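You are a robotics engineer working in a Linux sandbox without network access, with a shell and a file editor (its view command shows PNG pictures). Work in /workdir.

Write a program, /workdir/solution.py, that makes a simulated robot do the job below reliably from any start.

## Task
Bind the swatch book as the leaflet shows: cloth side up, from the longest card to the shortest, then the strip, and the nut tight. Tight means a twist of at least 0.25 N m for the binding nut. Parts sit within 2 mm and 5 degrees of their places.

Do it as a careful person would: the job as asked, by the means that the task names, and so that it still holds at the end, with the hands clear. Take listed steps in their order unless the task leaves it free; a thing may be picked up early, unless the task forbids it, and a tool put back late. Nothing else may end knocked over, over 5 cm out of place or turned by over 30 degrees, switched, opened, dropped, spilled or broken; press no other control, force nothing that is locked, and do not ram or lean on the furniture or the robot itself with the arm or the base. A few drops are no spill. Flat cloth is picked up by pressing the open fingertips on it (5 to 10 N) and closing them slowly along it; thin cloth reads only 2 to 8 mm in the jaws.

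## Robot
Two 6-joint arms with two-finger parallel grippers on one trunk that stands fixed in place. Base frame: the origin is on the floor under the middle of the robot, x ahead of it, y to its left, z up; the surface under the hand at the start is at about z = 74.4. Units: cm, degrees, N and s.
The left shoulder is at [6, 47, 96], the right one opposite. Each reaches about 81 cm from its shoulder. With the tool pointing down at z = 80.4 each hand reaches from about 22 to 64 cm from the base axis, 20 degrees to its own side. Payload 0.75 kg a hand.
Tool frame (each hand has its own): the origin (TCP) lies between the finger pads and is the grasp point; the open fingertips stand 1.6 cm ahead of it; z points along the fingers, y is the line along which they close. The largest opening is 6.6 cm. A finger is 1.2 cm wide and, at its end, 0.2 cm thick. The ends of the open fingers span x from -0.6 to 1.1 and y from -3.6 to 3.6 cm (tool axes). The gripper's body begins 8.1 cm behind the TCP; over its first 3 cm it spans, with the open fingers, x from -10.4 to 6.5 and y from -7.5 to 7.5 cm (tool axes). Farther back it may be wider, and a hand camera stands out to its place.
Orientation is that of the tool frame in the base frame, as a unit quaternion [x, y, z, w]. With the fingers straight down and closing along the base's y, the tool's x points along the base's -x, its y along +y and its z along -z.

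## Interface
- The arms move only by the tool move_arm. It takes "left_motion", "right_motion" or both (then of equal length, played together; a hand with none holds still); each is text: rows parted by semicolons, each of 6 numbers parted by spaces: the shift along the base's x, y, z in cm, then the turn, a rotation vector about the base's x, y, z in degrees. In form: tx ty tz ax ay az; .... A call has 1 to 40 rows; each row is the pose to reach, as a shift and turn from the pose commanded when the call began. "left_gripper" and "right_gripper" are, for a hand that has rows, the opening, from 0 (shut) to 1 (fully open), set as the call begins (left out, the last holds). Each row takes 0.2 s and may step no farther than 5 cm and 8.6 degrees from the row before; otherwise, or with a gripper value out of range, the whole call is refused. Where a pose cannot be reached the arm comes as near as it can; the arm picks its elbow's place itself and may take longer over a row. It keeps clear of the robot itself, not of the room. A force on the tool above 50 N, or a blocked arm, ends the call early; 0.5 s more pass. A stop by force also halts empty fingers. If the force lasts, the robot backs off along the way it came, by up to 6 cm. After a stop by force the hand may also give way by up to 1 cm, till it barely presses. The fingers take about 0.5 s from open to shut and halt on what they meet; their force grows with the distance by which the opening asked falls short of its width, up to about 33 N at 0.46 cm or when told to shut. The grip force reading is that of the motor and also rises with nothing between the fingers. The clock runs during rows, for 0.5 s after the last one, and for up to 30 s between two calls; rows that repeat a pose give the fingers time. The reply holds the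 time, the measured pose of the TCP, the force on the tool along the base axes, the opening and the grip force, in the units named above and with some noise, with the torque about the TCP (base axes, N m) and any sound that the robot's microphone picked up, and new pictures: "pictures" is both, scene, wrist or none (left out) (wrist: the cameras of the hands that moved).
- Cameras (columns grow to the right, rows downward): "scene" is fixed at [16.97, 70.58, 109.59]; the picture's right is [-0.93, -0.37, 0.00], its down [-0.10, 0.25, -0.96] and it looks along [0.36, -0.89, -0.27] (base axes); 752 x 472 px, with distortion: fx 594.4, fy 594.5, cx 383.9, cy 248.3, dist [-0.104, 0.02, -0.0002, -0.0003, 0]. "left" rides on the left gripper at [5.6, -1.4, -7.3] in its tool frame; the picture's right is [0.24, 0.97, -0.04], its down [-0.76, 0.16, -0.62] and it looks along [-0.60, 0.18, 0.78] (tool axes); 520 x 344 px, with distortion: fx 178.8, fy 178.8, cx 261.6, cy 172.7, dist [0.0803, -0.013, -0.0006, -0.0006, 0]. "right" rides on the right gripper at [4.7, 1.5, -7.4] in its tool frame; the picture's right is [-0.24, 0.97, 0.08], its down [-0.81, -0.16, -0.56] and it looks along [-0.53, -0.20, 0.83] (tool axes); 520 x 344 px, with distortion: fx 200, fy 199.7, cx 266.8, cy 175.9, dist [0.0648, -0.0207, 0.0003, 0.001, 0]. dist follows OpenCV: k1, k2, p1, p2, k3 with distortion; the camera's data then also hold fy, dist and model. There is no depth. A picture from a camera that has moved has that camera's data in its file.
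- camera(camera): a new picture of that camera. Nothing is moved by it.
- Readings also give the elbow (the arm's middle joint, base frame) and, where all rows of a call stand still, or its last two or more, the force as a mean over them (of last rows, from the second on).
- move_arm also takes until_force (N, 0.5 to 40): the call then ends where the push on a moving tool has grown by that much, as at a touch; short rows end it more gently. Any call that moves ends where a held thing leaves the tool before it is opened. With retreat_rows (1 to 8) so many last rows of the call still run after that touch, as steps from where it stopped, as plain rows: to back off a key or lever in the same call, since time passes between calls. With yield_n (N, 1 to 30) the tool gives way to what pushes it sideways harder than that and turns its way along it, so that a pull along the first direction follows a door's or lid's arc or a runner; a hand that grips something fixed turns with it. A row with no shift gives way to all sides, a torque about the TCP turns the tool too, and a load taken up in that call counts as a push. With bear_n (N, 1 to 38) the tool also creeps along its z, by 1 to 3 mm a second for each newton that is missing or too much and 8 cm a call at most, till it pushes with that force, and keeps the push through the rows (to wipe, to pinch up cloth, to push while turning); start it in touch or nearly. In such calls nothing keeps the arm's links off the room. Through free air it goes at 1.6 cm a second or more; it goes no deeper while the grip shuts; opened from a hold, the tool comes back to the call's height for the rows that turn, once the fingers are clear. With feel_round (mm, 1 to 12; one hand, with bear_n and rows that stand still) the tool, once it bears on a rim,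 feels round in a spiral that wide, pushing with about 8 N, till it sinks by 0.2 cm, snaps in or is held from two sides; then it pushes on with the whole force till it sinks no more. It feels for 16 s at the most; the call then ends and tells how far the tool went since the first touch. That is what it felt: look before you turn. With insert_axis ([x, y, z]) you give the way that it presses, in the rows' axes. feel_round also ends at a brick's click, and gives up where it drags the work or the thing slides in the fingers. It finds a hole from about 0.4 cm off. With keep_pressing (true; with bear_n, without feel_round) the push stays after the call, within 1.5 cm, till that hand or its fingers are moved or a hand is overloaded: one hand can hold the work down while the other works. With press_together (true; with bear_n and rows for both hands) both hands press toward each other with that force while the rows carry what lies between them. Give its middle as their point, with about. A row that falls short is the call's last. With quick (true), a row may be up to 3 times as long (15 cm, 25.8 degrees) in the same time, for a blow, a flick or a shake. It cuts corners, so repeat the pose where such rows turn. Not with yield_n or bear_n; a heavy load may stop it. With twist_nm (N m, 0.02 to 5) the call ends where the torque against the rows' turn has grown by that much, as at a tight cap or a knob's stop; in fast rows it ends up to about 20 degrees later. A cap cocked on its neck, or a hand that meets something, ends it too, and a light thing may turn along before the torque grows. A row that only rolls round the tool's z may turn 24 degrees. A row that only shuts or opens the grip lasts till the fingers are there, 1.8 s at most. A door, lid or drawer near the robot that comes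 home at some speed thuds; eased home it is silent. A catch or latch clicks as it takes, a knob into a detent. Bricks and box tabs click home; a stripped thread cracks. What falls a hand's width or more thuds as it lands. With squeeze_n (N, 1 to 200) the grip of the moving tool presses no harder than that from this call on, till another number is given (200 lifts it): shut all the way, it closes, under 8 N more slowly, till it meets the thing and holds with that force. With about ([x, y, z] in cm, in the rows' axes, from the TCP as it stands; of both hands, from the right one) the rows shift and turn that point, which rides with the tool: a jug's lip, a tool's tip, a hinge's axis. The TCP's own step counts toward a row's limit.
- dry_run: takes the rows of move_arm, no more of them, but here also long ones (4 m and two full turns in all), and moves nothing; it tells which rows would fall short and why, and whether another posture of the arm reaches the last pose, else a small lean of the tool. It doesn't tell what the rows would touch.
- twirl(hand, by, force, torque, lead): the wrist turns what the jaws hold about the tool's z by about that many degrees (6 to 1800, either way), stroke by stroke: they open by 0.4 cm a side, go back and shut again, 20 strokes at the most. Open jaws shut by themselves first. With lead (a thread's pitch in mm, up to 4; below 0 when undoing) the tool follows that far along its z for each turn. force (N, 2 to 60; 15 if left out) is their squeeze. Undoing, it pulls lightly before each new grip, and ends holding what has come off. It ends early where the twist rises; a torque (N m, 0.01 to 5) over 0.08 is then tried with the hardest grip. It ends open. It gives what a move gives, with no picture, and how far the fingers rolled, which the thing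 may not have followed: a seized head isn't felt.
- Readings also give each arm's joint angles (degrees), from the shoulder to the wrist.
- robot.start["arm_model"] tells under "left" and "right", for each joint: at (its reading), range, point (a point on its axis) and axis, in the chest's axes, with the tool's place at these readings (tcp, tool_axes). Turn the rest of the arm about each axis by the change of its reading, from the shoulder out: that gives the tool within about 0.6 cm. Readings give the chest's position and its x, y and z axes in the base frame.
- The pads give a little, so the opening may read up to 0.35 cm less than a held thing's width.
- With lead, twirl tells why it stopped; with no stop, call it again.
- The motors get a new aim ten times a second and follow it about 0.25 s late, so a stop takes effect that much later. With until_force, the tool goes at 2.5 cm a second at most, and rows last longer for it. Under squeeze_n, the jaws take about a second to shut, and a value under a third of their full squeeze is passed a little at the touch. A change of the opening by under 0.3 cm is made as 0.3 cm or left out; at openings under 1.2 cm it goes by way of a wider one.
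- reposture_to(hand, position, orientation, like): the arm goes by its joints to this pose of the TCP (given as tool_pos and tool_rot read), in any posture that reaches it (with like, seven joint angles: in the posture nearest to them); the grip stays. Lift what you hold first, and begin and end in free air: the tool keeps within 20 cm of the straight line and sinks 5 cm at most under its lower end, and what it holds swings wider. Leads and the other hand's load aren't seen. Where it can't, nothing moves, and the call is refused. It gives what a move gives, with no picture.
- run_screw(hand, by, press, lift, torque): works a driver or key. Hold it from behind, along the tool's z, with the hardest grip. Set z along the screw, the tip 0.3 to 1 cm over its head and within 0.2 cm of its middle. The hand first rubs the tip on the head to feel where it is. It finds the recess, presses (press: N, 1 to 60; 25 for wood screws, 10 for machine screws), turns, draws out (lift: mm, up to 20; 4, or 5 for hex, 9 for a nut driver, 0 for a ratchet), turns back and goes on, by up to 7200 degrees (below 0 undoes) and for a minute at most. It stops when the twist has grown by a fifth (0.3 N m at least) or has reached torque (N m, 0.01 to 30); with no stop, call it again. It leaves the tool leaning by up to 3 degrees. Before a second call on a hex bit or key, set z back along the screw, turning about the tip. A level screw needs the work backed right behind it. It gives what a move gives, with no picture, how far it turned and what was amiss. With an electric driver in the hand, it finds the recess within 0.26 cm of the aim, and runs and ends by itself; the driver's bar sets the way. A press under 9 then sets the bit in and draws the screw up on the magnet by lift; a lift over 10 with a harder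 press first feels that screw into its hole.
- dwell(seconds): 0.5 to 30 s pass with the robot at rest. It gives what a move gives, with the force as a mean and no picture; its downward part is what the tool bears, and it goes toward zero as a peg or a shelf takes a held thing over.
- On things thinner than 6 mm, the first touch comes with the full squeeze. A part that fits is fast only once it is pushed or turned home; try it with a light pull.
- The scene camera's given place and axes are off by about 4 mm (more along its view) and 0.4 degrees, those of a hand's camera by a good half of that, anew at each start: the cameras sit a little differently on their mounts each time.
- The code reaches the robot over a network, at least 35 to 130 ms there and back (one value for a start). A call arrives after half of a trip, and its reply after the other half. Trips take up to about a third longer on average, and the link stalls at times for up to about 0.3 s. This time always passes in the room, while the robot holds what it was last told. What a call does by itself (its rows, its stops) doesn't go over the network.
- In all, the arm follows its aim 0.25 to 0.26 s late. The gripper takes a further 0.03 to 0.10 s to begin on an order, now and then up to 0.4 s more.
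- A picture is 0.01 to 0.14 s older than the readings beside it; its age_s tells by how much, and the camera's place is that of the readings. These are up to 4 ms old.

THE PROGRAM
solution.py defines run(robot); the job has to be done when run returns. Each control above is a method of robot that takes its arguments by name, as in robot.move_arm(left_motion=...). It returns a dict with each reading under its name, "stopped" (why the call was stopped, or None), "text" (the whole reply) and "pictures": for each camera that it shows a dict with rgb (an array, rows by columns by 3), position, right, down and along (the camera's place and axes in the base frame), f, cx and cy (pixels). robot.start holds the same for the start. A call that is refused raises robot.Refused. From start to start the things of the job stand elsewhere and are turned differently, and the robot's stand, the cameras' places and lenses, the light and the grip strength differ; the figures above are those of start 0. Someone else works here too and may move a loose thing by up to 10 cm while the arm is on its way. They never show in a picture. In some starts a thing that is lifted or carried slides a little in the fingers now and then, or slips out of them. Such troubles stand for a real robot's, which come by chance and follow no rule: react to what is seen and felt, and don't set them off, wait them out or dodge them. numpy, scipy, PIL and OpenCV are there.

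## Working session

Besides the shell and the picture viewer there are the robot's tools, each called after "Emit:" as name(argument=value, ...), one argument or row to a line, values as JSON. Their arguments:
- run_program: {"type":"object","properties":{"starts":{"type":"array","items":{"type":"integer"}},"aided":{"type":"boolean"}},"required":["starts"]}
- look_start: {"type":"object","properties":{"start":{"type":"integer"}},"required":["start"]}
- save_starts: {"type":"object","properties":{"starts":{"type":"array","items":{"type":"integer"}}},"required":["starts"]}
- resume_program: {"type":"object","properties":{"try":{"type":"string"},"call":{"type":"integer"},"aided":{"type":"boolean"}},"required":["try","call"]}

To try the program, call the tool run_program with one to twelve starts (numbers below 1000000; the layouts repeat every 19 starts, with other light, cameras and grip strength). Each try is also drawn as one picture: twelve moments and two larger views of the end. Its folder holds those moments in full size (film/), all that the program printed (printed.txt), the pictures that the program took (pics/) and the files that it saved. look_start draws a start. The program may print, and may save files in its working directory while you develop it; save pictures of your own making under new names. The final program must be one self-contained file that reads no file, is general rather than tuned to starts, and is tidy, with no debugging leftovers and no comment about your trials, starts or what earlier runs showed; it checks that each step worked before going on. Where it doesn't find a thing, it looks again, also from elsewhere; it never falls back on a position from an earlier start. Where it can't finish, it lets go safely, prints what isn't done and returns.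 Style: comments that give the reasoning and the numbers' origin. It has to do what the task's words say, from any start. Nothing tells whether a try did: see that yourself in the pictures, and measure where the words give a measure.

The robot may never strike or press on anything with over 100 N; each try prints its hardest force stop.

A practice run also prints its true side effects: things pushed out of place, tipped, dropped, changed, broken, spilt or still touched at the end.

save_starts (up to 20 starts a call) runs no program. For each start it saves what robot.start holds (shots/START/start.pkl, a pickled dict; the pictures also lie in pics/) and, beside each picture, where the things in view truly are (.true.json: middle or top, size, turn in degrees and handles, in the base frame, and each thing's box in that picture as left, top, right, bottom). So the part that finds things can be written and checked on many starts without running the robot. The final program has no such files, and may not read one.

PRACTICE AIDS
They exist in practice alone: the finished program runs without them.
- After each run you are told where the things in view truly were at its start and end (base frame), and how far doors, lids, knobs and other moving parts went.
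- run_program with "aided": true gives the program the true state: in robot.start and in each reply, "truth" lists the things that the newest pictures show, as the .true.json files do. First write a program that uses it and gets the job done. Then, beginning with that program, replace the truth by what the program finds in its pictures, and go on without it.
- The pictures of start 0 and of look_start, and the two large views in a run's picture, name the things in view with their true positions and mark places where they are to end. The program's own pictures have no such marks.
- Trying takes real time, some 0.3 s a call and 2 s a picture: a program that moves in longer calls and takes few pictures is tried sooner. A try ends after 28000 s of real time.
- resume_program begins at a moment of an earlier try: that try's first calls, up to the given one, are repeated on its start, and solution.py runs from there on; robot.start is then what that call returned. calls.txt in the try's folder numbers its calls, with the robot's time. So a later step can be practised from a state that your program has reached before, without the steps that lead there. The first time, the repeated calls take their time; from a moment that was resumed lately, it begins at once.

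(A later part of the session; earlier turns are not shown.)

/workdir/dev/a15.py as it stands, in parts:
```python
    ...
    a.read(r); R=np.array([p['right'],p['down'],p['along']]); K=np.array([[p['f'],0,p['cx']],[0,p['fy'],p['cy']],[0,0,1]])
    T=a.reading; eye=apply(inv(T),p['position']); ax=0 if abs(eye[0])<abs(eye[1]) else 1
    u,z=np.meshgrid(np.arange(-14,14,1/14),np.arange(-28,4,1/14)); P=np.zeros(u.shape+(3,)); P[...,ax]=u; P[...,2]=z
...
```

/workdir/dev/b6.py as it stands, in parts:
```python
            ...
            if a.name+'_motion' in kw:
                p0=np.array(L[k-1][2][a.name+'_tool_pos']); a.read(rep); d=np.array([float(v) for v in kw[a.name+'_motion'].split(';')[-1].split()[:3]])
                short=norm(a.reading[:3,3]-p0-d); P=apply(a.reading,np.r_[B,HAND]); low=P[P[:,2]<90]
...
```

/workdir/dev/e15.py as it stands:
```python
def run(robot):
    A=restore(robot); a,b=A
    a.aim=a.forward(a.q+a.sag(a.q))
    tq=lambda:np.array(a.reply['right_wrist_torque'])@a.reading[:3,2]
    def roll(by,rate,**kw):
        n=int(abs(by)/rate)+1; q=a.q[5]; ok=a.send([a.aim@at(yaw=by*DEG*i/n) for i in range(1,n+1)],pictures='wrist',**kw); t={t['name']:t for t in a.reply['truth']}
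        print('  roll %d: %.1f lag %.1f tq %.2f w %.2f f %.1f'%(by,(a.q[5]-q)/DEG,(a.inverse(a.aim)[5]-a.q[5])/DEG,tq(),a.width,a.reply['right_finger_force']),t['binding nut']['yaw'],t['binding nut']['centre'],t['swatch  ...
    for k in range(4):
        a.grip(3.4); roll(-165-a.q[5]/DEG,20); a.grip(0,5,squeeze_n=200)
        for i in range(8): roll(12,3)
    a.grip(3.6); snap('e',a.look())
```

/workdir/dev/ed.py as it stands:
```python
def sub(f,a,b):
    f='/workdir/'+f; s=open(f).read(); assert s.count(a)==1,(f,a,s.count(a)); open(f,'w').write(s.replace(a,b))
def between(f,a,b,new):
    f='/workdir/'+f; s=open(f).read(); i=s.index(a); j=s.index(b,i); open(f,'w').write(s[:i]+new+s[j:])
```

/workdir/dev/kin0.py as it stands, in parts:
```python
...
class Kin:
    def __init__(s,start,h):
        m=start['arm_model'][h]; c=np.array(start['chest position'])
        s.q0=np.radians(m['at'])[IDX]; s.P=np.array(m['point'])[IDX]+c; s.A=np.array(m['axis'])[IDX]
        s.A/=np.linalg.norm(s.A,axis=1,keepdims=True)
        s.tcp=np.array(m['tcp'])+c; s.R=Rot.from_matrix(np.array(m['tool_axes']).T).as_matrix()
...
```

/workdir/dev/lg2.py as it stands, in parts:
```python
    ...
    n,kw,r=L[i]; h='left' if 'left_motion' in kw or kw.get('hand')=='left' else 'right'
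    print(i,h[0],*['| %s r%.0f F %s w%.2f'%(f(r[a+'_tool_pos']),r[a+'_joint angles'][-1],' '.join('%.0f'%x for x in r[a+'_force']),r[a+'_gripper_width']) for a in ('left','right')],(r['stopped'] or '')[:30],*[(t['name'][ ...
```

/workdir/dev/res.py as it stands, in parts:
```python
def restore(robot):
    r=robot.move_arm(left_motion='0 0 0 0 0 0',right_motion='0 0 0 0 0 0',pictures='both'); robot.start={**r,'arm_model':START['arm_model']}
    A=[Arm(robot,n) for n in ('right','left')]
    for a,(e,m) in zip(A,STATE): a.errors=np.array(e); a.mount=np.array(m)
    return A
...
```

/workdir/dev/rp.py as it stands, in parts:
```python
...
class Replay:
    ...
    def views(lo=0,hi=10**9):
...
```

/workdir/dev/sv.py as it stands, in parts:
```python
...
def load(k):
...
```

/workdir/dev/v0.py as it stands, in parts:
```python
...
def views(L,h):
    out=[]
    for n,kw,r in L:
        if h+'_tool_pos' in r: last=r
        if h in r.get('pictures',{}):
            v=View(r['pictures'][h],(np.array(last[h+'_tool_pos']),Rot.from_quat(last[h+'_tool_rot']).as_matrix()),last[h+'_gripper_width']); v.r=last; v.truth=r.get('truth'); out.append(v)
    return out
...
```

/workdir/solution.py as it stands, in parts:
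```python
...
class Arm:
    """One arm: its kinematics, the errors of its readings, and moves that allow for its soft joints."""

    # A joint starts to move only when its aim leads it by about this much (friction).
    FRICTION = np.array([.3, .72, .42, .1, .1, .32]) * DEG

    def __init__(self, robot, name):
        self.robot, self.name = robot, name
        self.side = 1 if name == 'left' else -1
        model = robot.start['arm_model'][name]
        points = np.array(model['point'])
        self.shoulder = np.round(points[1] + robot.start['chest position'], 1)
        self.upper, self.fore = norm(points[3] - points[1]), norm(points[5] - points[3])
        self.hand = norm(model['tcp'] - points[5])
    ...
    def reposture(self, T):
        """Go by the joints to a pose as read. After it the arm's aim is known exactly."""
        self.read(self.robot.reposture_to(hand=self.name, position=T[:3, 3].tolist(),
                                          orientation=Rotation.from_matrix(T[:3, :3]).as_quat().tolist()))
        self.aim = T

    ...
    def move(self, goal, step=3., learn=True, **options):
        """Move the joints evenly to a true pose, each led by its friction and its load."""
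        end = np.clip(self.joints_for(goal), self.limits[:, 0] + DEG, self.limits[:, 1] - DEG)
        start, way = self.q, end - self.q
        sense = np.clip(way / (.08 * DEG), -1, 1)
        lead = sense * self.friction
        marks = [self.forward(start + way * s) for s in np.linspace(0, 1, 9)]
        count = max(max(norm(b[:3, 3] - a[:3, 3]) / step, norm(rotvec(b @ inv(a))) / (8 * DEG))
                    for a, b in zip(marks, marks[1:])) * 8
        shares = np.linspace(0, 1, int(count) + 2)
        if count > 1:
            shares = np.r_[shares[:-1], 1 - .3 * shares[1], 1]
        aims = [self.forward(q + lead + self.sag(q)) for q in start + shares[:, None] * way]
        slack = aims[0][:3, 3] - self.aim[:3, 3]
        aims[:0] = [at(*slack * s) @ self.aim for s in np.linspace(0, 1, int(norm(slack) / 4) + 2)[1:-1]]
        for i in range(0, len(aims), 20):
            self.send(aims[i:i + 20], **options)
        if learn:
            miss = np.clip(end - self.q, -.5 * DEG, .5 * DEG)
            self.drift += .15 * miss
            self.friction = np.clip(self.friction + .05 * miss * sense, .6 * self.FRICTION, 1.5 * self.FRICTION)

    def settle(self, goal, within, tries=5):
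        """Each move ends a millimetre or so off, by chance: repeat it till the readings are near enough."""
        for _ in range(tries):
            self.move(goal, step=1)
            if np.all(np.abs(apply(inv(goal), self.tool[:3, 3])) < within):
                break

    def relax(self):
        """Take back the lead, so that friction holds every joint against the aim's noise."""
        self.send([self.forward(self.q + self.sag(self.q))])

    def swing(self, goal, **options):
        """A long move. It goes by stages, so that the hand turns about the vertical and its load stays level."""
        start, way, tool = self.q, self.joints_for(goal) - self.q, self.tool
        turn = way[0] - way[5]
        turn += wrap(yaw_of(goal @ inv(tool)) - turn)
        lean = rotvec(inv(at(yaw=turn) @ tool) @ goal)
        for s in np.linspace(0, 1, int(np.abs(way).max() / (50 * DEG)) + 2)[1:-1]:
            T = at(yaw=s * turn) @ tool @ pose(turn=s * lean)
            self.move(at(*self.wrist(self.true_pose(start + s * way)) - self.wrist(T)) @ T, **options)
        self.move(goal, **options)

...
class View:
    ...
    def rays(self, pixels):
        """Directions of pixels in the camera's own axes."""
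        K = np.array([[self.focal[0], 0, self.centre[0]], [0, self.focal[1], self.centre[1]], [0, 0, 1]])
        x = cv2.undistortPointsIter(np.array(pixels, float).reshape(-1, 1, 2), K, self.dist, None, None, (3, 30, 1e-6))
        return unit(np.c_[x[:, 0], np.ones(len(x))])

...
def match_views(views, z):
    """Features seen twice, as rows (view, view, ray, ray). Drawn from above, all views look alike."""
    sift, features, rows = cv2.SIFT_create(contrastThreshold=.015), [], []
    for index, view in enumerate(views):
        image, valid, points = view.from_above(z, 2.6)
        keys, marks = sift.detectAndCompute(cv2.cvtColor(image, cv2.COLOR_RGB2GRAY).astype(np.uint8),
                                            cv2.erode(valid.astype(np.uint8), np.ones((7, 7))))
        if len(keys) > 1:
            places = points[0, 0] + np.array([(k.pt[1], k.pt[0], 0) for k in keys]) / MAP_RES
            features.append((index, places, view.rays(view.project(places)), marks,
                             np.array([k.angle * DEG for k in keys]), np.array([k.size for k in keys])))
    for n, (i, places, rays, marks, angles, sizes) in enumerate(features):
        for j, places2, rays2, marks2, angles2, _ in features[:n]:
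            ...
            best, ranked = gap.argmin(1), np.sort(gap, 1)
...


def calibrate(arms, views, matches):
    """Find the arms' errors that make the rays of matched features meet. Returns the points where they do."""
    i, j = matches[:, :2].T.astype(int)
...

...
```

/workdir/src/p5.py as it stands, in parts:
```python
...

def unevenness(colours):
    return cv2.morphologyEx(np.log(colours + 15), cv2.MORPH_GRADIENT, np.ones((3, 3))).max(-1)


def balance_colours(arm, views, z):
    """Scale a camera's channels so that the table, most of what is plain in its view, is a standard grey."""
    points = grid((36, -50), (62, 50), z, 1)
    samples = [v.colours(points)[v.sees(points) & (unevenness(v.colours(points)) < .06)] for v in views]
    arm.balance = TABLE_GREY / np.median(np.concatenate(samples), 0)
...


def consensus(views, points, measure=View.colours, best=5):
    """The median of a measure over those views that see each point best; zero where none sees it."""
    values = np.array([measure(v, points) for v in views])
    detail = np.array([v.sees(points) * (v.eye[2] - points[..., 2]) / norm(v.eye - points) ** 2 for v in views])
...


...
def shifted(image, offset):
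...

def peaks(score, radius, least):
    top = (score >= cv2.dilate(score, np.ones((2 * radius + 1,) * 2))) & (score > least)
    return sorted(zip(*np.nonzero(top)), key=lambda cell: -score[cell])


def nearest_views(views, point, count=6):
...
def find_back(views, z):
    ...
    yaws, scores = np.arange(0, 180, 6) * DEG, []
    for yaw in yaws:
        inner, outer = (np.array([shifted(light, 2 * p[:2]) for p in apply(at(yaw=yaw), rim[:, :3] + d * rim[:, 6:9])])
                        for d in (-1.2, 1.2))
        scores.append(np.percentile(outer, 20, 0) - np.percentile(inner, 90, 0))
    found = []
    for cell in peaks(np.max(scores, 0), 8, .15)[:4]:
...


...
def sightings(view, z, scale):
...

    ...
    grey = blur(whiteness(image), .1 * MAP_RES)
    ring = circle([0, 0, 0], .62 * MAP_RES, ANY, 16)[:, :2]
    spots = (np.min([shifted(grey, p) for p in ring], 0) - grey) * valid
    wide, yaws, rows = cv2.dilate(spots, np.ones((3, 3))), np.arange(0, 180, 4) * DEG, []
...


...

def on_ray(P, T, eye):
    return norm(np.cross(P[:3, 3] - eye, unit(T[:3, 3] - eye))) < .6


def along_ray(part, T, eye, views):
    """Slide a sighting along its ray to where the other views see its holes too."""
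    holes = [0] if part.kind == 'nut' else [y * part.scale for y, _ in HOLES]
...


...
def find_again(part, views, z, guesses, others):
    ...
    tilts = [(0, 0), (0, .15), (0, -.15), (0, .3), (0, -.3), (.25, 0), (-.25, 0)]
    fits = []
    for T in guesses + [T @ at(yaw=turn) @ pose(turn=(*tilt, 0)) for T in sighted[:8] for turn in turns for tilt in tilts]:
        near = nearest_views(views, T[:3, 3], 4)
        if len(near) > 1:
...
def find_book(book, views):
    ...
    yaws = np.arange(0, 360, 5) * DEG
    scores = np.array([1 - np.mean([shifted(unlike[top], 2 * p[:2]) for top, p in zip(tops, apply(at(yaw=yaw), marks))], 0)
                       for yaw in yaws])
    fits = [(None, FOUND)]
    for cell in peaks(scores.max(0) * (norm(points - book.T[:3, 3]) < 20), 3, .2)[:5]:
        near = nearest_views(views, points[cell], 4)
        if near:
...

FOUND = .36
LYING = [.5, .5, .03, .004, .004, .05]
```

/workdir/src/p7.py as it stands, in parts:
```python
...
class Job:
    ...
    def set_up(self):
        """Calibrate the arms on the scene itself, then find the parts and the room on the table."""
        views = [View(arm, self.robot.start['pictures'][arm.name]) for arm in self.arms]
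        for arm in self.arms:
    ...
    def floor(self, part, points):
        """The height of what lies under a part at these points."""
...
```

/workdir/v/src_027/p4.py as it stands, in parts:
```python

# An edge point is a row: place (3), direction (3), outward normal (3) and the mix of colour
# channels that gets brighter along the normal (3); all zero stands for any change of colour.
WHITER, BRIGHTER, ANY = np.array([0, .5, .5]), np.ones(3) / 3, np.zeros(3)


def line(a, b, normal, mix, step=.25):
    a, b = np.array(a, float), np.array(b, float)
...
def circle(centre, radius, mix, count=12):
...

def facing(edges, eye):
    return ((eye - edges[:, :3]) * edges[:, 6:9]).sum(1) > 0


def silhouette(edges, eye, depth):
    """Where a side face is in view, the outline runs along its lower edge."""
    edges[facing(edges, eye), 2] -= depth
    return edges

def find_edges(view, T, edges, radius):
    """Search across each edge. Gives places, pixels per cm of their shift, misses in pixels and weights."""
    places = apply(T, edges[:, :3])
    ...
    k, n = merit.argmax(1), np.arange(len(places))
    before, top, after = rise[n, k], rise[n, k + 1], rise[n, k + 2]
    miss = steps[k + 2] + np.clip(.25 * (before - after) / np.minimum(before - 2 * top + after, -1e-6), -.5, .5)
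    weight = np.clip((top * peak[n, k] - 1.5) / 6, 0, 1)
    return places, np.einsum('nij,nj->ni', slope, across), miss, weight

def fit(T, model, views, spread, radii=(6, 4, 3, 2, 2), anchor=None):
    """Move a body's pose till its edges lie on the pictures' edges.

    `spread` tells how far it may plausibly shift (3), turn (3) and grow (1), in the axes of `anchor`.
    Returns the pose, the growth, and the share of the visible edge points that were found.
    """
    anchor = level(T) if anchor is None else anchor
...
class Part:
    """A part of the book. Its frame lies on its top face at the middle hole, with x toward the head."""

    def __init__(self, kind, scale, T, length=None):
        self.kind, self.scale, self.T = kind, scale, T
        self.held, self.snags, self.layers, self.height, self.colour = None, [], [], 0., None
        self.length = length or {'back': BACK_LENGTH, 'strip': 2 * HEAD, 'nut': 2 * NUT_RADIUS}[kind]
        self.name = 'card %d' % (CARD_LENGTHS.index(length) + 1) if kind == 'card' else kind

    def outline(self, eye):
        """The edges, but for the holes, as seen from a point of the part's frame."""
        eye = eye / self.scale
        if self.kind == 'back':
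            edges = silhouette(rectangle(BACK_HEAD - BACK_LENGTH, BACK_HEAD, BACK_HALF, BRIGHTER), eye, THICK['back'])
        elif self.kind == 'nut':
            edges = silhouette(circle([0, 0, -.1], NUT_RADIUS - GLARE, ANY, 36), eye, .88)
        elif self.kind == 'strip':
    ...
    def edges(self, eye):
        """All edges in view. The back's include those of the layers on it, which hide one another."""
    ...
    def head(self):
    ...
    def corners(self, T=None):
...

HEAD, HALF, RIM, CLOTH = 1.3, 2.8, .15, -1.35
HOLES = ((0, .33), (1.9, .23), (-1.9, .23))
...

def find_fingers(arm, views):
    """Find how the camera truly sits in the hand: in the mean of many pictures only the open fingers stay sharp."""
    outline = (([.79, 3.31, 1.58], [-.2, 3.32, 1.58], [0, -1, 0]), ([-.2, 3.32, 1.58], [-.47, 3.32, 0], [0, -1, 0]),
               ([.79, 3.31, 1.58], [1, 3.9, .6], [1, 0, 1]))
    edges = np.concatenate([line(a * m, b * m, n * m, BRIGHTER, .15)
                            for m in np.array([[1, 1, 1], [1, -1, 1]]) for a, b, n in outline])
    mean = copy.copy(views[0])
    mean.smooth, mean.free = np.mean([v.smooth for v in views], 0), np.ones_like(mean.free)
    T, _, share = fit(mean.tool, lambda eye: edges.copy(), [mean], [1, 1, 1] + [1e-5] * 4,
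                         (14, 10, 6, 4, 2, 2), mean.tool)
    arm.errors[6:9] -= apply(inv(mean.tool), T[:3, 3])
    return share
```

View /workdir/v/a.png

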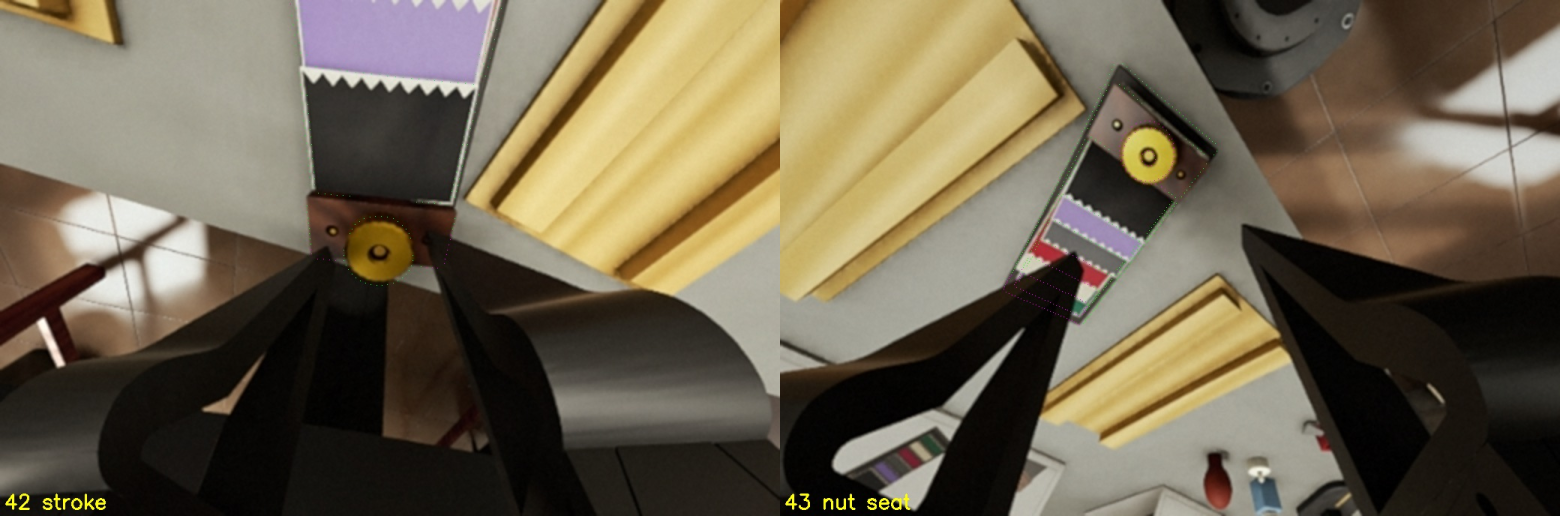

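```bash
cd /workdir && cp -r src v/src_031 && cat > src/p1.py <<'E'
"""Bind the swatch book: six cards from the longest to the shortest, then the strip, then the nut, tight.

The holes leave about a millimetre round the post, while the arms' readings are off by millimetres and degrees. So:
1. Both hands photograph the table. The errors of the joints' readings are fitted so that these pictures agree.
2. The parts are found by their holes and measured by fitting their outlines to the pictures' edges.
3. The hands must thread nearly upright, which they can't do everywhere. A planner picks a place for the back, and for
   each part a hand, a grasp and, where need be, a stop on the table to take it anew.
4. Each part is measured in the hand together with the book, threaded, let go, and checked in new pictures.
5. One hand pins the book while the other runs the nut down. The wrist's torque tells when it is tight.
A step that fails frees the hand, looks for what may have moved, and is tried again.

Units are cm, radians, N and N m. Poses are 4 x 4 transforms, in the base frame unless said otherwise.
"""
import copy
from contextlib import suppress
from itertools import cycle

import cv2
import numpy as np
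from scipy.optimize import least_squares
from scipy.spatial.transform import Rotation

DEG = np.pi / 180

# The hand in its tool frame, from the robot's description and its pictures.
OPENING = 6.6  # the largest opening
TIP = 1.6  # how far the fingertips stand ahead of the TCP
PAD = .3  # the middle of the pads, which span x from -0.2 to 0.8
RAIL = 7.9  # the radius that the fingers' rail sweeps when the hand rolls
# Corners of one finger with its knuckle, with y counted from its inner face.
FINGER = np.array([[.6, 0, 1.6], [.6, .3, 1.6], [-.6, 0, 1.6], [-.6, .3, 1.6], [1.1, 2.2, -2.2], [1.3, 3.6, -3],
                   [1.3, 4.2, -4.3], [1.3, 3.5, -5.5], [-1.3, 4.2, -4.3], [-1.3, 3.5, -5.5], [1.3, 0, -6],
                   [-1.6, 0, -6], [-1.6, 0, -7.5], [1, 0, -7.5], [0, 3, -7.5]])
# Outermost points of the hand: knuckles, rail, motor block, camera and wrist.
HAND = np.array([[x, side * y, z] for side in (1, -1) for x, y, z in (
    (0, 5.5, -2.2), (0, 7.5, -4.3), (-2.5, 7.5, -7), (2.5, 7.5, -7), (-10.4, 2, -8.5), (-7, 2, -8.5),
    (-10.4, 2, -13.5), (6.5, 2, -6.5), (5, 2.5, -14), (0, 5.5, -14))])

# The room. The table's height is the description's and only a first guess; the cameras tell the true one.
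TABLE_GUESS = 74.4
REST = 1.5  # about how high the cards lie on their rests
MAP_LOW, MAP_HIGH = np.array([8, -65]), np.array([88, 65])  # the corners of all that the arms can reach ahead
PLATFORM = np.array([19, 84.5])  # front and top (x, z) of the robot's own platform, and the 1 cm that the arm keeps off

# The kit at scale 1, measured in pictures. All its parts are larger or smaller alike; the back tells the scale.
CARD_LENGTHS = (16.5, 14.5, 12.5, 10.5, 8.5, 6.5)
THICK = {'back': .4, 'card': .3, 'strip': .8, 'nut': 1.4}
HEAD, HALF = 1.3, 2.8  # cards and strip: from the holes to the near end, and half the width
CLOTH, RIM = -1.35, .15  # where the cloth begins behind the holes, and the white rim beside it
HOLES = ((0, .33), (1.9, .23), (-1.9, .23))  # y and radius
BACK_HEAD, BACK_LENGTH, BACK_HALF = 1.9, 18.4, 3.4
POST_HEIGHT, POST_WIDTH, PIN_HEIGHT = 3.8, .55, 2.6  # the threaded post and the two pins beside it
NUT_RADIUS, NUT_WHEEL = 1.22, .88  # the knurled wheel's radius and height
CATCH, PITCH = .45, .1  # how far the nut slides down the post before the thread takes it, and its way for each turn
ORDER = ['card %d' % (i + 1) for i in range(len(CARD_LENGTHS))] + ['strip', 'nut']


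class Failed(Exception):
    """A step that did not work and may be tried again."""


class Lost(Failed):
    """A part that is not seen where it should be."""

    def __init__(self, part):
        super().__init__('the %s is not where it was' % part.name)
        self.part = part


class Hopeless(Exception):
    """A reason to give up."""


# ---------------------------------------------------------------------------------------------------------------------
# Poses

def pose(shift=(0, 0, 0), turn=(0, 0, 0)):
    """The transform of a shift and a rotation vector."""
    T = np.eye(4)
    T[:3, :3] = cv2.Rodrigues(np.array(turn, float))[0]
    T[:3, 3] = shift
    return T


def at(x=0., y=0., z=0., yaw=0.):
    return pose((x, y, z), (0, 0, yaw))


def pitch(angle):
    return pose(turn=(0, angle, 0))


DOWN = pitch(np.pi)  # the fingers straight down, the camera toward -x
FLIP = pose(turn=(np.pi, 0, 0))  # the fingers straight down, the camera toward +x


def inv(T):
    return np.linalg.inv(T)


def apply(T, points):
    """Transform points. A stack of transforms gives a stack of point sets."""
    shift = T[..., None, :3, 3] if T.ndim > 2 else T[:3, 3]
    return np.asarray(points, float) @ T[..., :3, :3].swapaxes(-1, -2) + shift


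def rotvec(T):
    return Rotation.from_matrix(T[:3, :3]).as_rotvec()


def yaw_of(T):
    return np.arctan2(-T[0, 1], T[1, 1])


def tilt_of(T):
    return np.arccos(np.clip(T[..., 2, 2], -1, 1))


def level(T):
    return at(*T[:3, 3], yaw_of(T))


def squared(T):
    """A lying part's tilt is measured to about 3 degrees: less than 4 is taken as none."""
    return level(T) if tilt_of(T) < 4 * DEG else T


def wrap(angle):
    return (angle + np.pi) % (2 * np.pi) - np.pi


def norm(v):
    return np.linalg.norm(v, axis=-1)


def unit(v):
    return v / (norm(v)[..., None] + 1e-9)
E
cat > src/p2.py <<'E'


# ---------------------------------------------------------------------------------------------------------------------
# The arms

class Arm:
    """One arm: its kinematics, the errors of its readings, and moves that allow for its soft joints.

    The joints are waist, shoulder, elbow, forearm roll, wrist bend and wrist roll. `reading` is the tool's pose as
    read, `tool` where it truly is, and `aim` the pose last commanded, from which the rows of a call count.
    """

    # Half of each joint's dead band: it starts to move only when its aim leads it by about this much.
    FRICTION = np.array([.3, .72, .42, .1, .1, .32]) * DEG

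    def __init__(self, robot, name):
        self.robot, self.name = robot, name
        self.side = 1 if name == 'left' else -1
        # The model lists seven joints, of which the third stands fixed.
        model = robot.start['arm_model'][name]
        points = np.array(model['point'])
        self.limits = np.delete(model['range'], 2, axis=0) * DEG
        self.shoulder = np.round(points[1] + robot.start['chest position'], 1)
        self.upper, self.fore = norm(points[3] - points[1]), norm(points[5] - points[3])
        self.hand = norm(model['tcp'] - points[5])
        # The upper arm is cranked: it leans by a fixed angle more than the shoulder reads.
        elbow, outward = points[3] - points[1], unit((points[5] - points[1])[:2])
        self.crank = np.arctan2(elbow[:2] @ outward, elbow[2]) - model['at'][1] * DEG
        # Errors to be found by calibration: joint zeros (6), camera in the tool (3), foot of the arm (3).
        self.errors = np.zeros(12)
        self.friction, self.drift = self.FRICTION.copy(), np.zeros(6)
        self.aim, self.balance = None, np.ones(3, np.float32)
        self.read(robot.start)
        picture = robot.start['pictures'][name]
        axes = np.array([picture['right'], picture['down'], picture['along']]).T
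        self.mount = inv(self.reading) @ pose(picture['position'], rotvec(axes))

    def forward(self, q):
        return (at(*self.shoulder, q[0]) @ pitch(q[1] + self.crank) @ at(z=self.upper)
                @ pitch(q[2] - self.crank) @ at(z=self.fore, yaw=q[3])
                @ pitch(q[4]) @ at(z=self.hand, yaw=q[5]))

    def wrist(self, T):
        """The way from the shoulder to the wrist."""
        return T[..., :3, 3] - self.hand * T[..., :3, 2] - self.shoulder

    def inverse(self, T, least_bend=0.):
        """The joints for a pose or a stack of poses, with the elbow up."""
        w = self.wrist(T).reshape(-1, 3)
        bend = np.arccos(np.clip((norm(w) ** 2 - self.upper ** 2 - self.fore ** 2) / (2 * self.upper * self.fore),
                                 -1, np.cos(least_bend)))
        waist = np.arctan2(w[:, 1], w[:, 0])
        rise = (np.arctan2(norm(w[:, :2]), w[:, 2])
                - np.arctan2(self.fore * np.sin(bend), self.upper + self.fore * np.cos(bend)))
        M = Rotation.from_euler('ZY', np.c_[waist, rise + bend]).inv().as_matrix() @ T.reshape(-1, 4, 4)[:, :3, :3]
        q = np.c_[waist, rise - self.crank, bend + self.crank, np.arctan2(M[:, 1, 2], M[:, 0, 2]),
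                  tilt_of(M), np.arctan2(M[:, 2, 1], -M[:, 2, 0])]
        return q.reshape(*T.shape[:-2], 6)

    def true_pose(self, q):
        return at(*self.errors[9:]) @ self.forward(q + self.errors[:6])

    def joints_for(self, T):
        """The joints' readings that put the tool truly at a pose."""
        q = self.inverse(at(*-self.errors[9:]) @ T, self.least_bend) - self.errors[:6]
        q[..., 5] = wrap(q[..., 5])
        return q

    @property
    def least_bend(self):
        """Fully stretched, the arm can't be steered along its length. This bend costs only 0.5 cm of reach."""
        return 14 * DEG + max(self.errors[2], 0)

    @property
    def tool(self):
        return self.true_pose(self.q)

    def strain(self, T):
        """A cost of true poses: 0 with 3 cm to spare, 3 at the end of the reach or of a joint, steep beyond."""
        reach = (self.upper + self.fore) * np.cos(self.least_bend / 2)
        spare = reach - norm(self.wrist(T) - self.errors[9:])
        q = self.joints_for(T)
        degrees_per_cm = [3, 1.2, 3, 3, 3, 4]
        play = np.minimum(q - self.limits[:, 0], self.limits[:, 1] - q) / DEG / degrees_per_cm
        spare = np.minimum(spare, play.min(-1) - 1)
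        return np.maximum(3 - spare, 0) ** 2 / 3 + 50 * np.maximum(-spare, 0)

    def read(self, reply):
        self.reply = reply
        self.reading = pose(reply[self.name + '_tool_pos'],
                            Rotation.from_quat(reply[self.name + '_tool_rot']).as_rotvec())
        # The pose is given more finely than the joints' angles are.
        self.q = self.inverse(self.reading)
        self.width = reply[self.name + '_gripper_width']

    def sag(self, q):
        """The lead that shoulder and elbow need to carry the arm: 1.35 degrees at a lever of 55 cm, and 0.5."""
        lever = self.upper * np.sin(q[1] + self.crank) + self.fore * np.sin(q[1] + q[2])
        return np.array([0, -1.35 * lever / 55, -.5, 0, 0, 0]) * DEG + self.drift

    def reposture(self, T):
        """Go by the joints to a pose as read. After it the arm's aim is known exactly."""
        self.read(self.robot.reposture_to(hand=self.name, position=T[:3, 3].tolist(),
                                          orientation=Rotation.from_matrix(T[:3, :3]).as_quat().tolist()))
        self.aim = T

    def send(self, aims, opening=None, **options):
        """One call of move_arm, through these aims. A stop, as when the load slips out, fails the step."""
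        rows = [np.r_[T[:3, 3] - self.aim[:3, 3], rotvec(T @ inv(self.aim)) / DEG] for T in aims]
        options[self.name + '_motion'] = '; '.join(' '.join('%.4f' % v for v in row) for row in rows)
        if opening is not None:
            options[self.name + '_gripper'] = float(np.clip(opening / OPENING, 0, 1))
        self.read(self.robot.move_arm(**options))
        self.aim = aims[-1]
        if self.reply['stopped']:
            self.aim = self.forward(self.q + self.sag(self.q))
            raise Failed(self.reply['stopped'])

    def move(self, goal, step=3., learn=True, **options):
        """Move the joints evenly to a true pose, each led by its friction and its load.

        `step` is the most that a row may shift. With `learn`, for free air only, the miss improves the leads.
        """
        end = np.clip(self.joints_for(goal), self.limits[:, 0] + DEG, self.limits[:, 1] - DEG)
        start, way = self.q, end - self.q
        sense = np.clip(way / (.08 * DEG), -1, 1)
        lead = sense * self.friction
        # A row may step 5 cm and 8.6 degrees at most. The last one is short, so that the arm doesn't overshoot.
        marks = [self.forward(start + way * s) for s in np.linspace(0, 1, 9)]
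        count = 8 * max(max(norm(b[:3, 3] - a[:3, 3]) / step, norm(rotvec(b @ inv(a))) / (8 * DEG))
                        for a, b in zip(marks, marks[1:]))
        shares = np.linspace(0, 1, int(count) + 2)
        if count > 1:
            shares = np.r_[shares[:-1], 1 - .3 * shares[1], 1]
        aims = [self.forward(q + lead + self.sag(q)) for q in start + shares[:, None] * way]
        slack = aims[0][:3, 3] - self.aim[:3, 3]
        aims[:0] = [at(*slack * s) @ self.aim for s in np.linspace(0, 1, int(norm(slack) / 4) + 2)[1:-1]]
        for i in range(0, len(aims), 20):
            self.send(aims[i:i + 20], **options)
        if learn:
            miss = np.clip(end - self.q, -.5 * DEG, .5 * DEG)
            self.drift += .15 * miss
            self.friction = np.clip(self.friction + .05 * miss * sense, .6 * self.FRICTION, 1.5 * self.FRICTION)

    def settle(self, goal, within, tries=5):
        """Each move ends a millimetre or so off, by chance: repeat it till the readings are near enough."""
        for _ in range(tries):
            self.move(goal, step=1)
            if np.all(np.abs(apply(inv(goal), self.tool[:3, 3])) < within):
                break

    def relax(self):
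        """Take back the lead, so that friction holds every joint against the aim's noise."""
        self.send([self.forward(self.q + self.sag(self.q))])

    def swing(self, goal, **options):
        """A long move. It goes by stages, so that the hand turns about the vertical and its load stays level."""
        start, way, tool = self.q, self.joints_for(goal) - self.q, self.tool
        turn = way[0] - way[5]
        turn += wrap(yaw_of(goal @ inv(tool)) - turn)
        lean = rotvec(inv(at(yaw=turn) @ tool) @ goal)
        for s in np.linspace(0, 1, int(np.abs(way).max() / (50 * DEG)) + 2)[1:-1]:
            T = at(yaw=s * turn) @ tool @ pose(turn=s * lean)
            self.move(at(*self.wrist(self.true_pose(start + s * way)) - self.wrist(T)) @ T, **options)
        self.move(goal, **options)

    def roll(self, angle):
        """Turn the hand about its own axis, in rows of under 24 degrees. Returns the torque about that axis."""
        self.send([self.aim @ at(yaw=a) for a in np.linspace(0, angle, int(abs(angle) / (23 * DEG)) + 2)[1:]])
        return abs(self.reply[self.name + '_wrist_torque'] @ self.reading[:3, 2])

    def grip(self, opening, rows=3, **options):
        """Set the opening (None keeps it) and stand still for some rows of 0.2 s."""
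        self.send([self.aim] * rows, opening, **options)

    def look(self):
        """A picture is a little older than its readings, so it is taken after a row that stands still."""
        self.send([self.aim], pictures='wrist')
        return View(self, self.reply['pictures'][self.name])
E
cat > src/p3.py <<'E'


# ---------------------------------------------------------------------------------------------------------------------
# Pictures and calibration

MAP_RES = 8  # cells per cm of a picture drawn from above: about the cameras' detail at 25 cm
# How large the arms' errors may be, in the order of Arm.errors. The description puts the tool some millimetres and
# degrees off, which points to the wrist's joints. The camera's place in the hand is known by then, from the fingers.
ERROR_SPREAD = np.r_[np.array([1, 1, 1, 3, 2, 3]) * DEG, .03, .03, .03, .3, .3, .3]


def grid(low, high, z, res):
    x, y = np.meshgrid(np.arange(low[0], high[0], 1 / res), np.arange(low[1], high[1], 1 / res), indexing='ij')
    return np.dstack([x, y, np.full_like(x, z)])


class View:
    """A hand camera's picture, placed by the arm's calibration. `free` marks the pixels that nothing near hides."""

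    def __init__(self, arm, picture):
        self.arm, self.q, self.rgb = arm, arm.q, picture['rgb']
        self.focal = np.array([picture['f'], picture['fy']])
        self.centre = np.array([picture['cx'], picture['cy']])
        self.dist = np.array(picture['dist'], float)
        self.smooth = cv2.GaussianBlur(self.rgb.astype(np.float32), (0, 0), .7) * arm.balance
        self.free = np.pad(np.ones(np.subtract(self.rgb.shape[:2], 6), np.uint8), 3)
        self.place()
        for side in (-1, 1):
            self.hide(apply(self.tool, (FINGER + [0, arm.width / 2, 0]) * [1, side, 1]), 5)

    def place(self):
        self.tool = self.arm.true_pose(self.q)
        self.camera = self.tool @ at(*self.arm.errors[6:9]) @ self.arm.mount
        self.eye = self.camera[:3, 3]

    def hide(self, corners, margin):
        """Rule out what lies behind a convex body, and a margin of pixels round it."""
        points = np.concatenate([s * corners[:, None] + (1 - s) * corners for s in (0, .2, .35, .5)]).reshape(-1, 3)
        ahead = (points - self.eye) @ self.camera[:3, 2] > .3
        if ahead.any():
            hull = cv2.convexHull(self.project(points[ahead]).round().astype(np.int32))
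            cv2.fillConvexPoly(self.free, hull, 0)
            cv2.polylines(self.free, [hull], True, 0, 2 * margin)

    def project(self, points):
        """OpenCV's lens model, capped so that points far outside the picture don't fold back into it."""
        local = (points - self.eye) @ self.camera[:3, :3]
        x = local[..., :2] / np.maximum(local[..., 2:], .05)
        r2 = np.minimum((x * x).sum(-1, keepdims=True), 3.)
        k = self.dist
        skew = 2 * k[2:4] * x[..., :1] * x[..., 1:] + k[3:1:-1] * (r2 + 2 * x * x)
        return (x * (1 + k[0] * r2 + k[1] * r2 ** 2) + np.clip(skew, -.05, .05)) * self.focal + self.centre

    def sees(self, points):
        """Which points are in free view. The picture's corners, over 58 degrees off its axis, are left out."""
        pixel = np.clip(self.project(points), 0, np.subtract(self.free.shape[::-1], 1)).round().astype(int)
        return (self.free[pixel[..., 1], pixel[..., 0]] > 0) & (unit(points - self.eye) @ self.camera[:3, 2] > .53)

    def rays(self, pixels):
        """Directions of pixels in the camera's own axes."""
        K = np.array([[self.focal[0], 0, self.centre[0]], [0, self.focal[1], self.centre[1]], [0, 0, 1]])
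        until = (cv2.TERM_CRITERIA_COUNT + cv2.TERM_CRITERIA_EPS, 30, 1e-6)
        x = cv2.undistortPointsIter(np.array(pixels, float).reshape(-1, 1, 2), K, self.dist, None, None, until)
        return unit(np.c_[x[:, 0], np.ones(len(x))])

    def colours(self, points):
        pixels = self.project(points).astype(np.float32)
        found = cv2.remap(self.smooth, pixels.reshape(len(pixels), -1, 2), None, cv2.INTER_LINEAR,
                          borderMode=cv2.BORDER_REPLICATE)
        return found.reshape(points.shape)

    def from_above(self, z, slant):
        """The picture drawn onto the level z, out to `slant` times the camera's height: colours, validity, places."""
        radius = (self.eye[2] - z) * np.sqrt(slant ** 2 - 1)
        low = np.maximum(np.floor(self.eye[:2] - radius), MAP_LOW)
        high = np.minimum(np.ceil(self.eye[:2] + radius), MAP_HIGH)
        points = grid(low, high, z, MAP_RES)
        valid = self.sees(points) & (norm(points[..., :2] - self.eye[:2]) < radius)
        return self.colours(points), valid, points


def match_views(views, z):
    """Features seen twice, as rows (view, view, ray, ray). Drawn from above, all views look alike."""
    sift, features, rows = cv2.SIFT_create(contrastThreshold=.015), [], []
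    for index, view in enumerate(views):
        image, valid, points = view.from_above(z, 2.6)
        keys, marks = sift.detectAndCompute(cv2.cvtColor(image, cv2.COLOR_RGB2GRAY).astype(np.uint8),
                                            cv2.erode(valid.astype(np.uint8), np.ones((7, 7))))
        if len(keys) > 1:
            places = points[0, 0] + np.array([(k.pt[1], k.pt[0], 0) for k in keys]) / MAP_RES
            features.append((index, places, view.rays(view.project(places)), marks,
                             np.array([k.angle * DEG for k in keys]), np.array([k.size for k in keys])))
    for n, (i, places, rays, marks, angles, sizes) in enumerate(features):
        for j, places2, rays2, marks2, angles2, _ in features[:n]:
            gap = np.sqrt(np.abs((marks ** 2).sum(1)[:, None] + (marks2 ** 2).sum(1) - 2 * marks @ marks2.T))
            # Two cameras, each 6 degrees off, see a point 40 cm away up to 8 cm apart.
            gap[(norm(places[:, None] - places2) > 8) | (np.abs(wrap(angles[:, None] - angles2)) > 30 * DEG)] = 999
            best, ranked = gap.argmin(1), np.sort(gap, 1)
            # Lowe's ratio test. Blobs over 2 cm have no sharp place.
            clear = (ranked[:, 0] < 220) & (ranked[:, 0] < .75 * ranked[:, 1]) & (sizes < 2 * MAP_RES)
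            rows += [(i, j, *rays[k], *rays2[best[k]]) for k in np.nonzero(clear)[0]]
    return np.array(rows)


def calibrate(arms, views, matches):
    """Find the arms' errors that make the rays of matched features meet. Returns the points where they do."""
    i, j = matches[:, :2].T.astype(int)
    readings = np.array([v.arm.forward(v.q)[:3, 3] for v in views])
    spread, first = np.tile(ERROR_SPREAD, len(arms)), np.concatenate([arm.errors for arm in arms])
    focal = np.mean([v.focal for v in views])

    def rays(errors):
        for arm, values in zip(arms, errors.reshape(len(arms), -1)):
            arm.errors = values.copy()
        for view in views:
            view.place()
        T = np.array([v.camera for v in views])
        return (np.einsum('nij,nj->ni', T[i, :3, :3], matches[:, 2:5]), T[i, :3, 3],
                np.einsum('nij,nj->ni', T[j, :3, :3], matches[:, 5:8]), T[j, :3, 3] - T[i, :3, 3])

    def misses(x, soft):
        a, _, b, base = rays(first + x * spread)
        # Sampson's distance under Cauchy's loss, so that false matches count little.
        pixels = focal * (np.cross(a, b) * base).sum(1) / np.sqrt(norm(np.cross(a, base)) ** 2
                                                                  + norm(np.cross(b, base)) ** 2 + .1)
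        # Rays alone would let the whole scene drift. On the whole the tool is where it is read, within 1 cm.
        off = np.array([v.tool[:3, 3] for v in views]) - readings
        return np.r_[np.sign(pixels) * np.sqrt(np.log1p((pixels / soft) ** 2)), x, off.ravel()]

    x = np.zeros(len(spread))
    for soft in (8, 2, .7):
        x = least_squares(misses, x, args=(soft,), max_nfev=12).x
    a, eye, b, base = rays(first + x * spread)
    across = np.cross(a, b)
    meet = (norm(across) > .15) & (np.abs((unit(across) * base).sum(1)) < .25)
    depth = (np.cross(base, b) * across).sum(1) / (norm(across) ** 2 + 1e-9)
    return (eye + a * depth[:, None])[meet]
E
grep -n "placed\|from_above(" dev/{sv,rp,t_find,t_plan,off}.py | head
```

```text
(no output)
```

```bash
cd /workdir/dev && python3 - <<'E'
from ed import *
f='src/p4.py'
between(f,"\n\n# An edge point is a row","def line(",'''

# ---------------------------------------------------------------------------------------------------------------------
# Measuring the parts by their edges

# An edge point is a row: place (3), direction (3), outward normal (3) and the mix of colour channels (3) that gets
# brighter along the normal. Green and blue set white off from every cloth; all zero stands for any change of colour.
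WHITER, BRIGHTER, ANY = np.array([0, .5, .5]), np.ones(3) / 3, np.zeros(3)
GLARE = .02  # blur shifts an edge by about this much toward its darker side
FOUND = .36  # the least share of a part's edges that shows it is there; clutter alone gives up to about 0.25
LYING = [.5, .5, .03, .004, .004, .05]  # the spread of a part that may have slid on the table, but not tipped
TABLE_GREY = 170  # the brightness that the table is scaled to, which leaves room for white


''')
sub(f,'''def facing(edges, eye):
    return ((eye - edges[:, :3]) * edges[:, 6:9]).sum(1) > 0


''','')
sub(f,"    edges[facing(edges, eye), 2] -= depth\n","    facing = ((eye - edges[:, :3]) * edges[:, 6:9]).sum(1) > 0\n    edges[facing, 2] -= depth\n")
sub(f,'''    """Search across each edge. Gives places, pixels per cm of their shift, misses in pixels and weights."""''',
'''    """Search `radius` pixels across each edge point for a near and steep change of colour.

    Returns the points' places, the pixels per cm of their shift, their misses in pixels, and weights.
    """''')
sub(f,"    before, top, after = rise","    # A parabola through three samples places the edge between them. A rise under 1.5 grey levels is grain.\n    before, top, after = rise")
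sub(f,'''    `spread` tells how far it may plausibly shift (3), turn (3) and grow (1), in the axes of `anchor`.
''','''    `spread` tells how far it may plausibly shift (3), turn (3) and grow (1), in the axes of `anchor`.
    Each of the `radii` is one round of search and robust least squares.
''')
sub(f,'''    """A part of the book. Its frame lies on its top face at the middle hole, with x toward the head."""

    def __init__(self, kind, scale, T, length=None):
        self.kind, self.scale, self.T = kind, scale, T
        self.held, self.snags, self.layers, self.height, self.colour = None, [], [], 0., None
''','''    """A part of the book. Its frame T lies on its top face at the middle hole, with x toward the head."""

    def __init__(self, kind, scale, T, length=None):
        self.kind, self.scale, self.T = kind, scale, T
''')
sub(f,'''if kind == 'card' else kind
''','''if kind == 'card' else kind
        self.held = None  # its pose in the tool frame, while it is in a hand
        self.snags = []  # places where fingers failed to take it
        self.layers = []  # for the back: the parts that are on it
        self.height = 0.  # of its top over the back's, in the bound book
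        self.colour = None
''')
sub(f,"ANY, 36), eye, .88)","ANY, 36), eye, NUT_WHEEL)")
between(f,"HEAD, HALF, RIM, CLOTH = ","def find_fingers","")
between(f,"def find_fingers","def unevenness",'''def find_fingers(arm, views):
    """Find how the camera truly sits in the hand: in the mean of many pictures only the open fingers stay sharp."""
    # Three edges of an open fingertip, as the camera sees it: from, to and outward normal (tool axes).
    outline = (([.79, 3.31, 1.58], [-.2, 3.32, 1.58], [0, -1, 0]), ([-.2, 3.32, 1.58], [-.47, 3.32, 0], [0, -1, 0]),
               ([.79, 3.31, 1.58], [1, 3.9, .6], [1, 0, 1]))
    edges = np.concatenate([line(a * m, b * m, n * m, BRIGHTER, .15)
                            for m in np.array([[1, 1, 1], [1, -1, 1]]) for a, b, n in outline])
    mean = copy.copy(views[0])
    mean.smooth, mean.free = np.mean([v.smooth for v in views], 0), np.ones_like(mean.free)
    T = fit(mean.tool, lambda eye: edges.copy(), [mean], [1, 1, 1] + [1e-5] * 4, (14, 10, 6, 4, 2, 2), mean.tool)[0]
    arm.errors[6:9] -= apply(inv(mean.tool), T[:3, 3])


''')
sub(f,"    points = grid((36, -50), (62, 50), z, 1)\n","    points = grid((36, -50), (62, 50), z, 1)  # the outer part of the reach, well past the table's near edge\n")

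f='src/p5.py'
sub(f,"\n\ndef consensus(",'''

# ---------------------------------------------------------------------------------------------------------------------
# Finding the parts. Brightness is compared by its logarithm, so that the thresholds are ratios and hold in any light.

def consensus(''')
sub(f,"def peaks(score, radius, least):\n",'def peaks(score, radius, least):\n    """The cells of a map\'s local maxima, the highest first."""\n')
sub(f,"    for yaw in yaws:\n        inner, outer = (np.array([shifted(light, 2 * p[:2]) for p in apply(at(yaw=yaw), rim[:, :3] + d * rim[:, 6:9])])\n                        for d in (-1.2, 1.2))\n",
"    for yaw in yaws:\n        # Probes 1.2 cm inside and outside the rim allow for the kit's scale and the steps of the turn.\n        probes = [apply(at(yaw=yaw), rim[:, :3] + d * rim[:, 6:9]) for d in (-1.2, 1.2)]\n        inner, outer = ([shifted(light, 2 * p[:2]) for p in ring] for ring in probes)\n")
sub(f,"    ring = circle([0, 0, 0], .62 * MAP_RES, ANY, 16)[:, :2]\n","    ring = circle([0, 0, 0], .62 * MAP_RES, ANY, 16)[:, :2]  # clear of the hole, and well within the part\n")
sub(f,"def on_ray(P, T, eye):\n",'def on_ray(P, T, eye):\n    """Whether a pose P lies on the line of sight to T, within a hole\'s width."""\n')
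sub(f,'''    """Slide a sighting along its ray to where the other views see its holes too."""''','''    """Slide a sighting along its ray, from the table to the post's height, to where other views see its holes too."""''')
between(f,"    fits = []\n    for T in guesses +","        near = nearest_views(views, T[:3, 3], 4)",'''    variants = [T @ at(yaw=turn) @ pose(turn=(*tilt, 0)) for T in sighted[:8] for turn in turns for tilt in tilts]
    fits = []
    for T in guesses + variants:
''')
between(f,"    scores = np.array([1 - np.mean([shifted(unlike","    fits = [(None, FOUND)]",'''    scores = 1 - np.array([np.mean([shifted(unlike[top], 2 * p[:2]) for top, p in zip(tops, turned)], 0)
                           for turned in (apply(at(yaw=yaw), marks) for yaw in yaws)])
''')
sub(f,"    fits = [(None, FOUND)]\n","    fits = [(None, FOUND)]\n    # Things are moved by up to 10 cm, and a turn may carry the post as far again.\n")
sub(f,"\n\nFOUND = .36\nLYING = [.5, .5, .03, .004, .004, .05]\n","")
E
tail -5 ../src/p5.py; grep -n "find_fingers" *.py | head -3
```

```text
    return max(fits, key=lambda f: f[1])[0]


FOUND = .36
LYING = [.5, .5, .03, .004, .004, .05]
a13.py:4:for a in A: find_fingers(a,[v for v in V[:20] if v.arm is a])
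a14.py:4:for a in A: find_fingers(a,[v for v in V[:20] if v.arm is a])
e10.py:10:        a.move(park(a)); print(find_fingers(a,[v for v in V if v.arm is a]))Traceback (most recent call last):
  File "<stdin>", line 54, in <module>
  File "/workdir/dev/ed.py", line 4, in between
    f='/workdir/'+f; s=open(f).read(); i=s.index(a); j=s.index(b,i); open(f,'w').write(s[:i]+new+s[j:])
                                                       ~~~~~~~^^^^^
ValueError: substring not found
```

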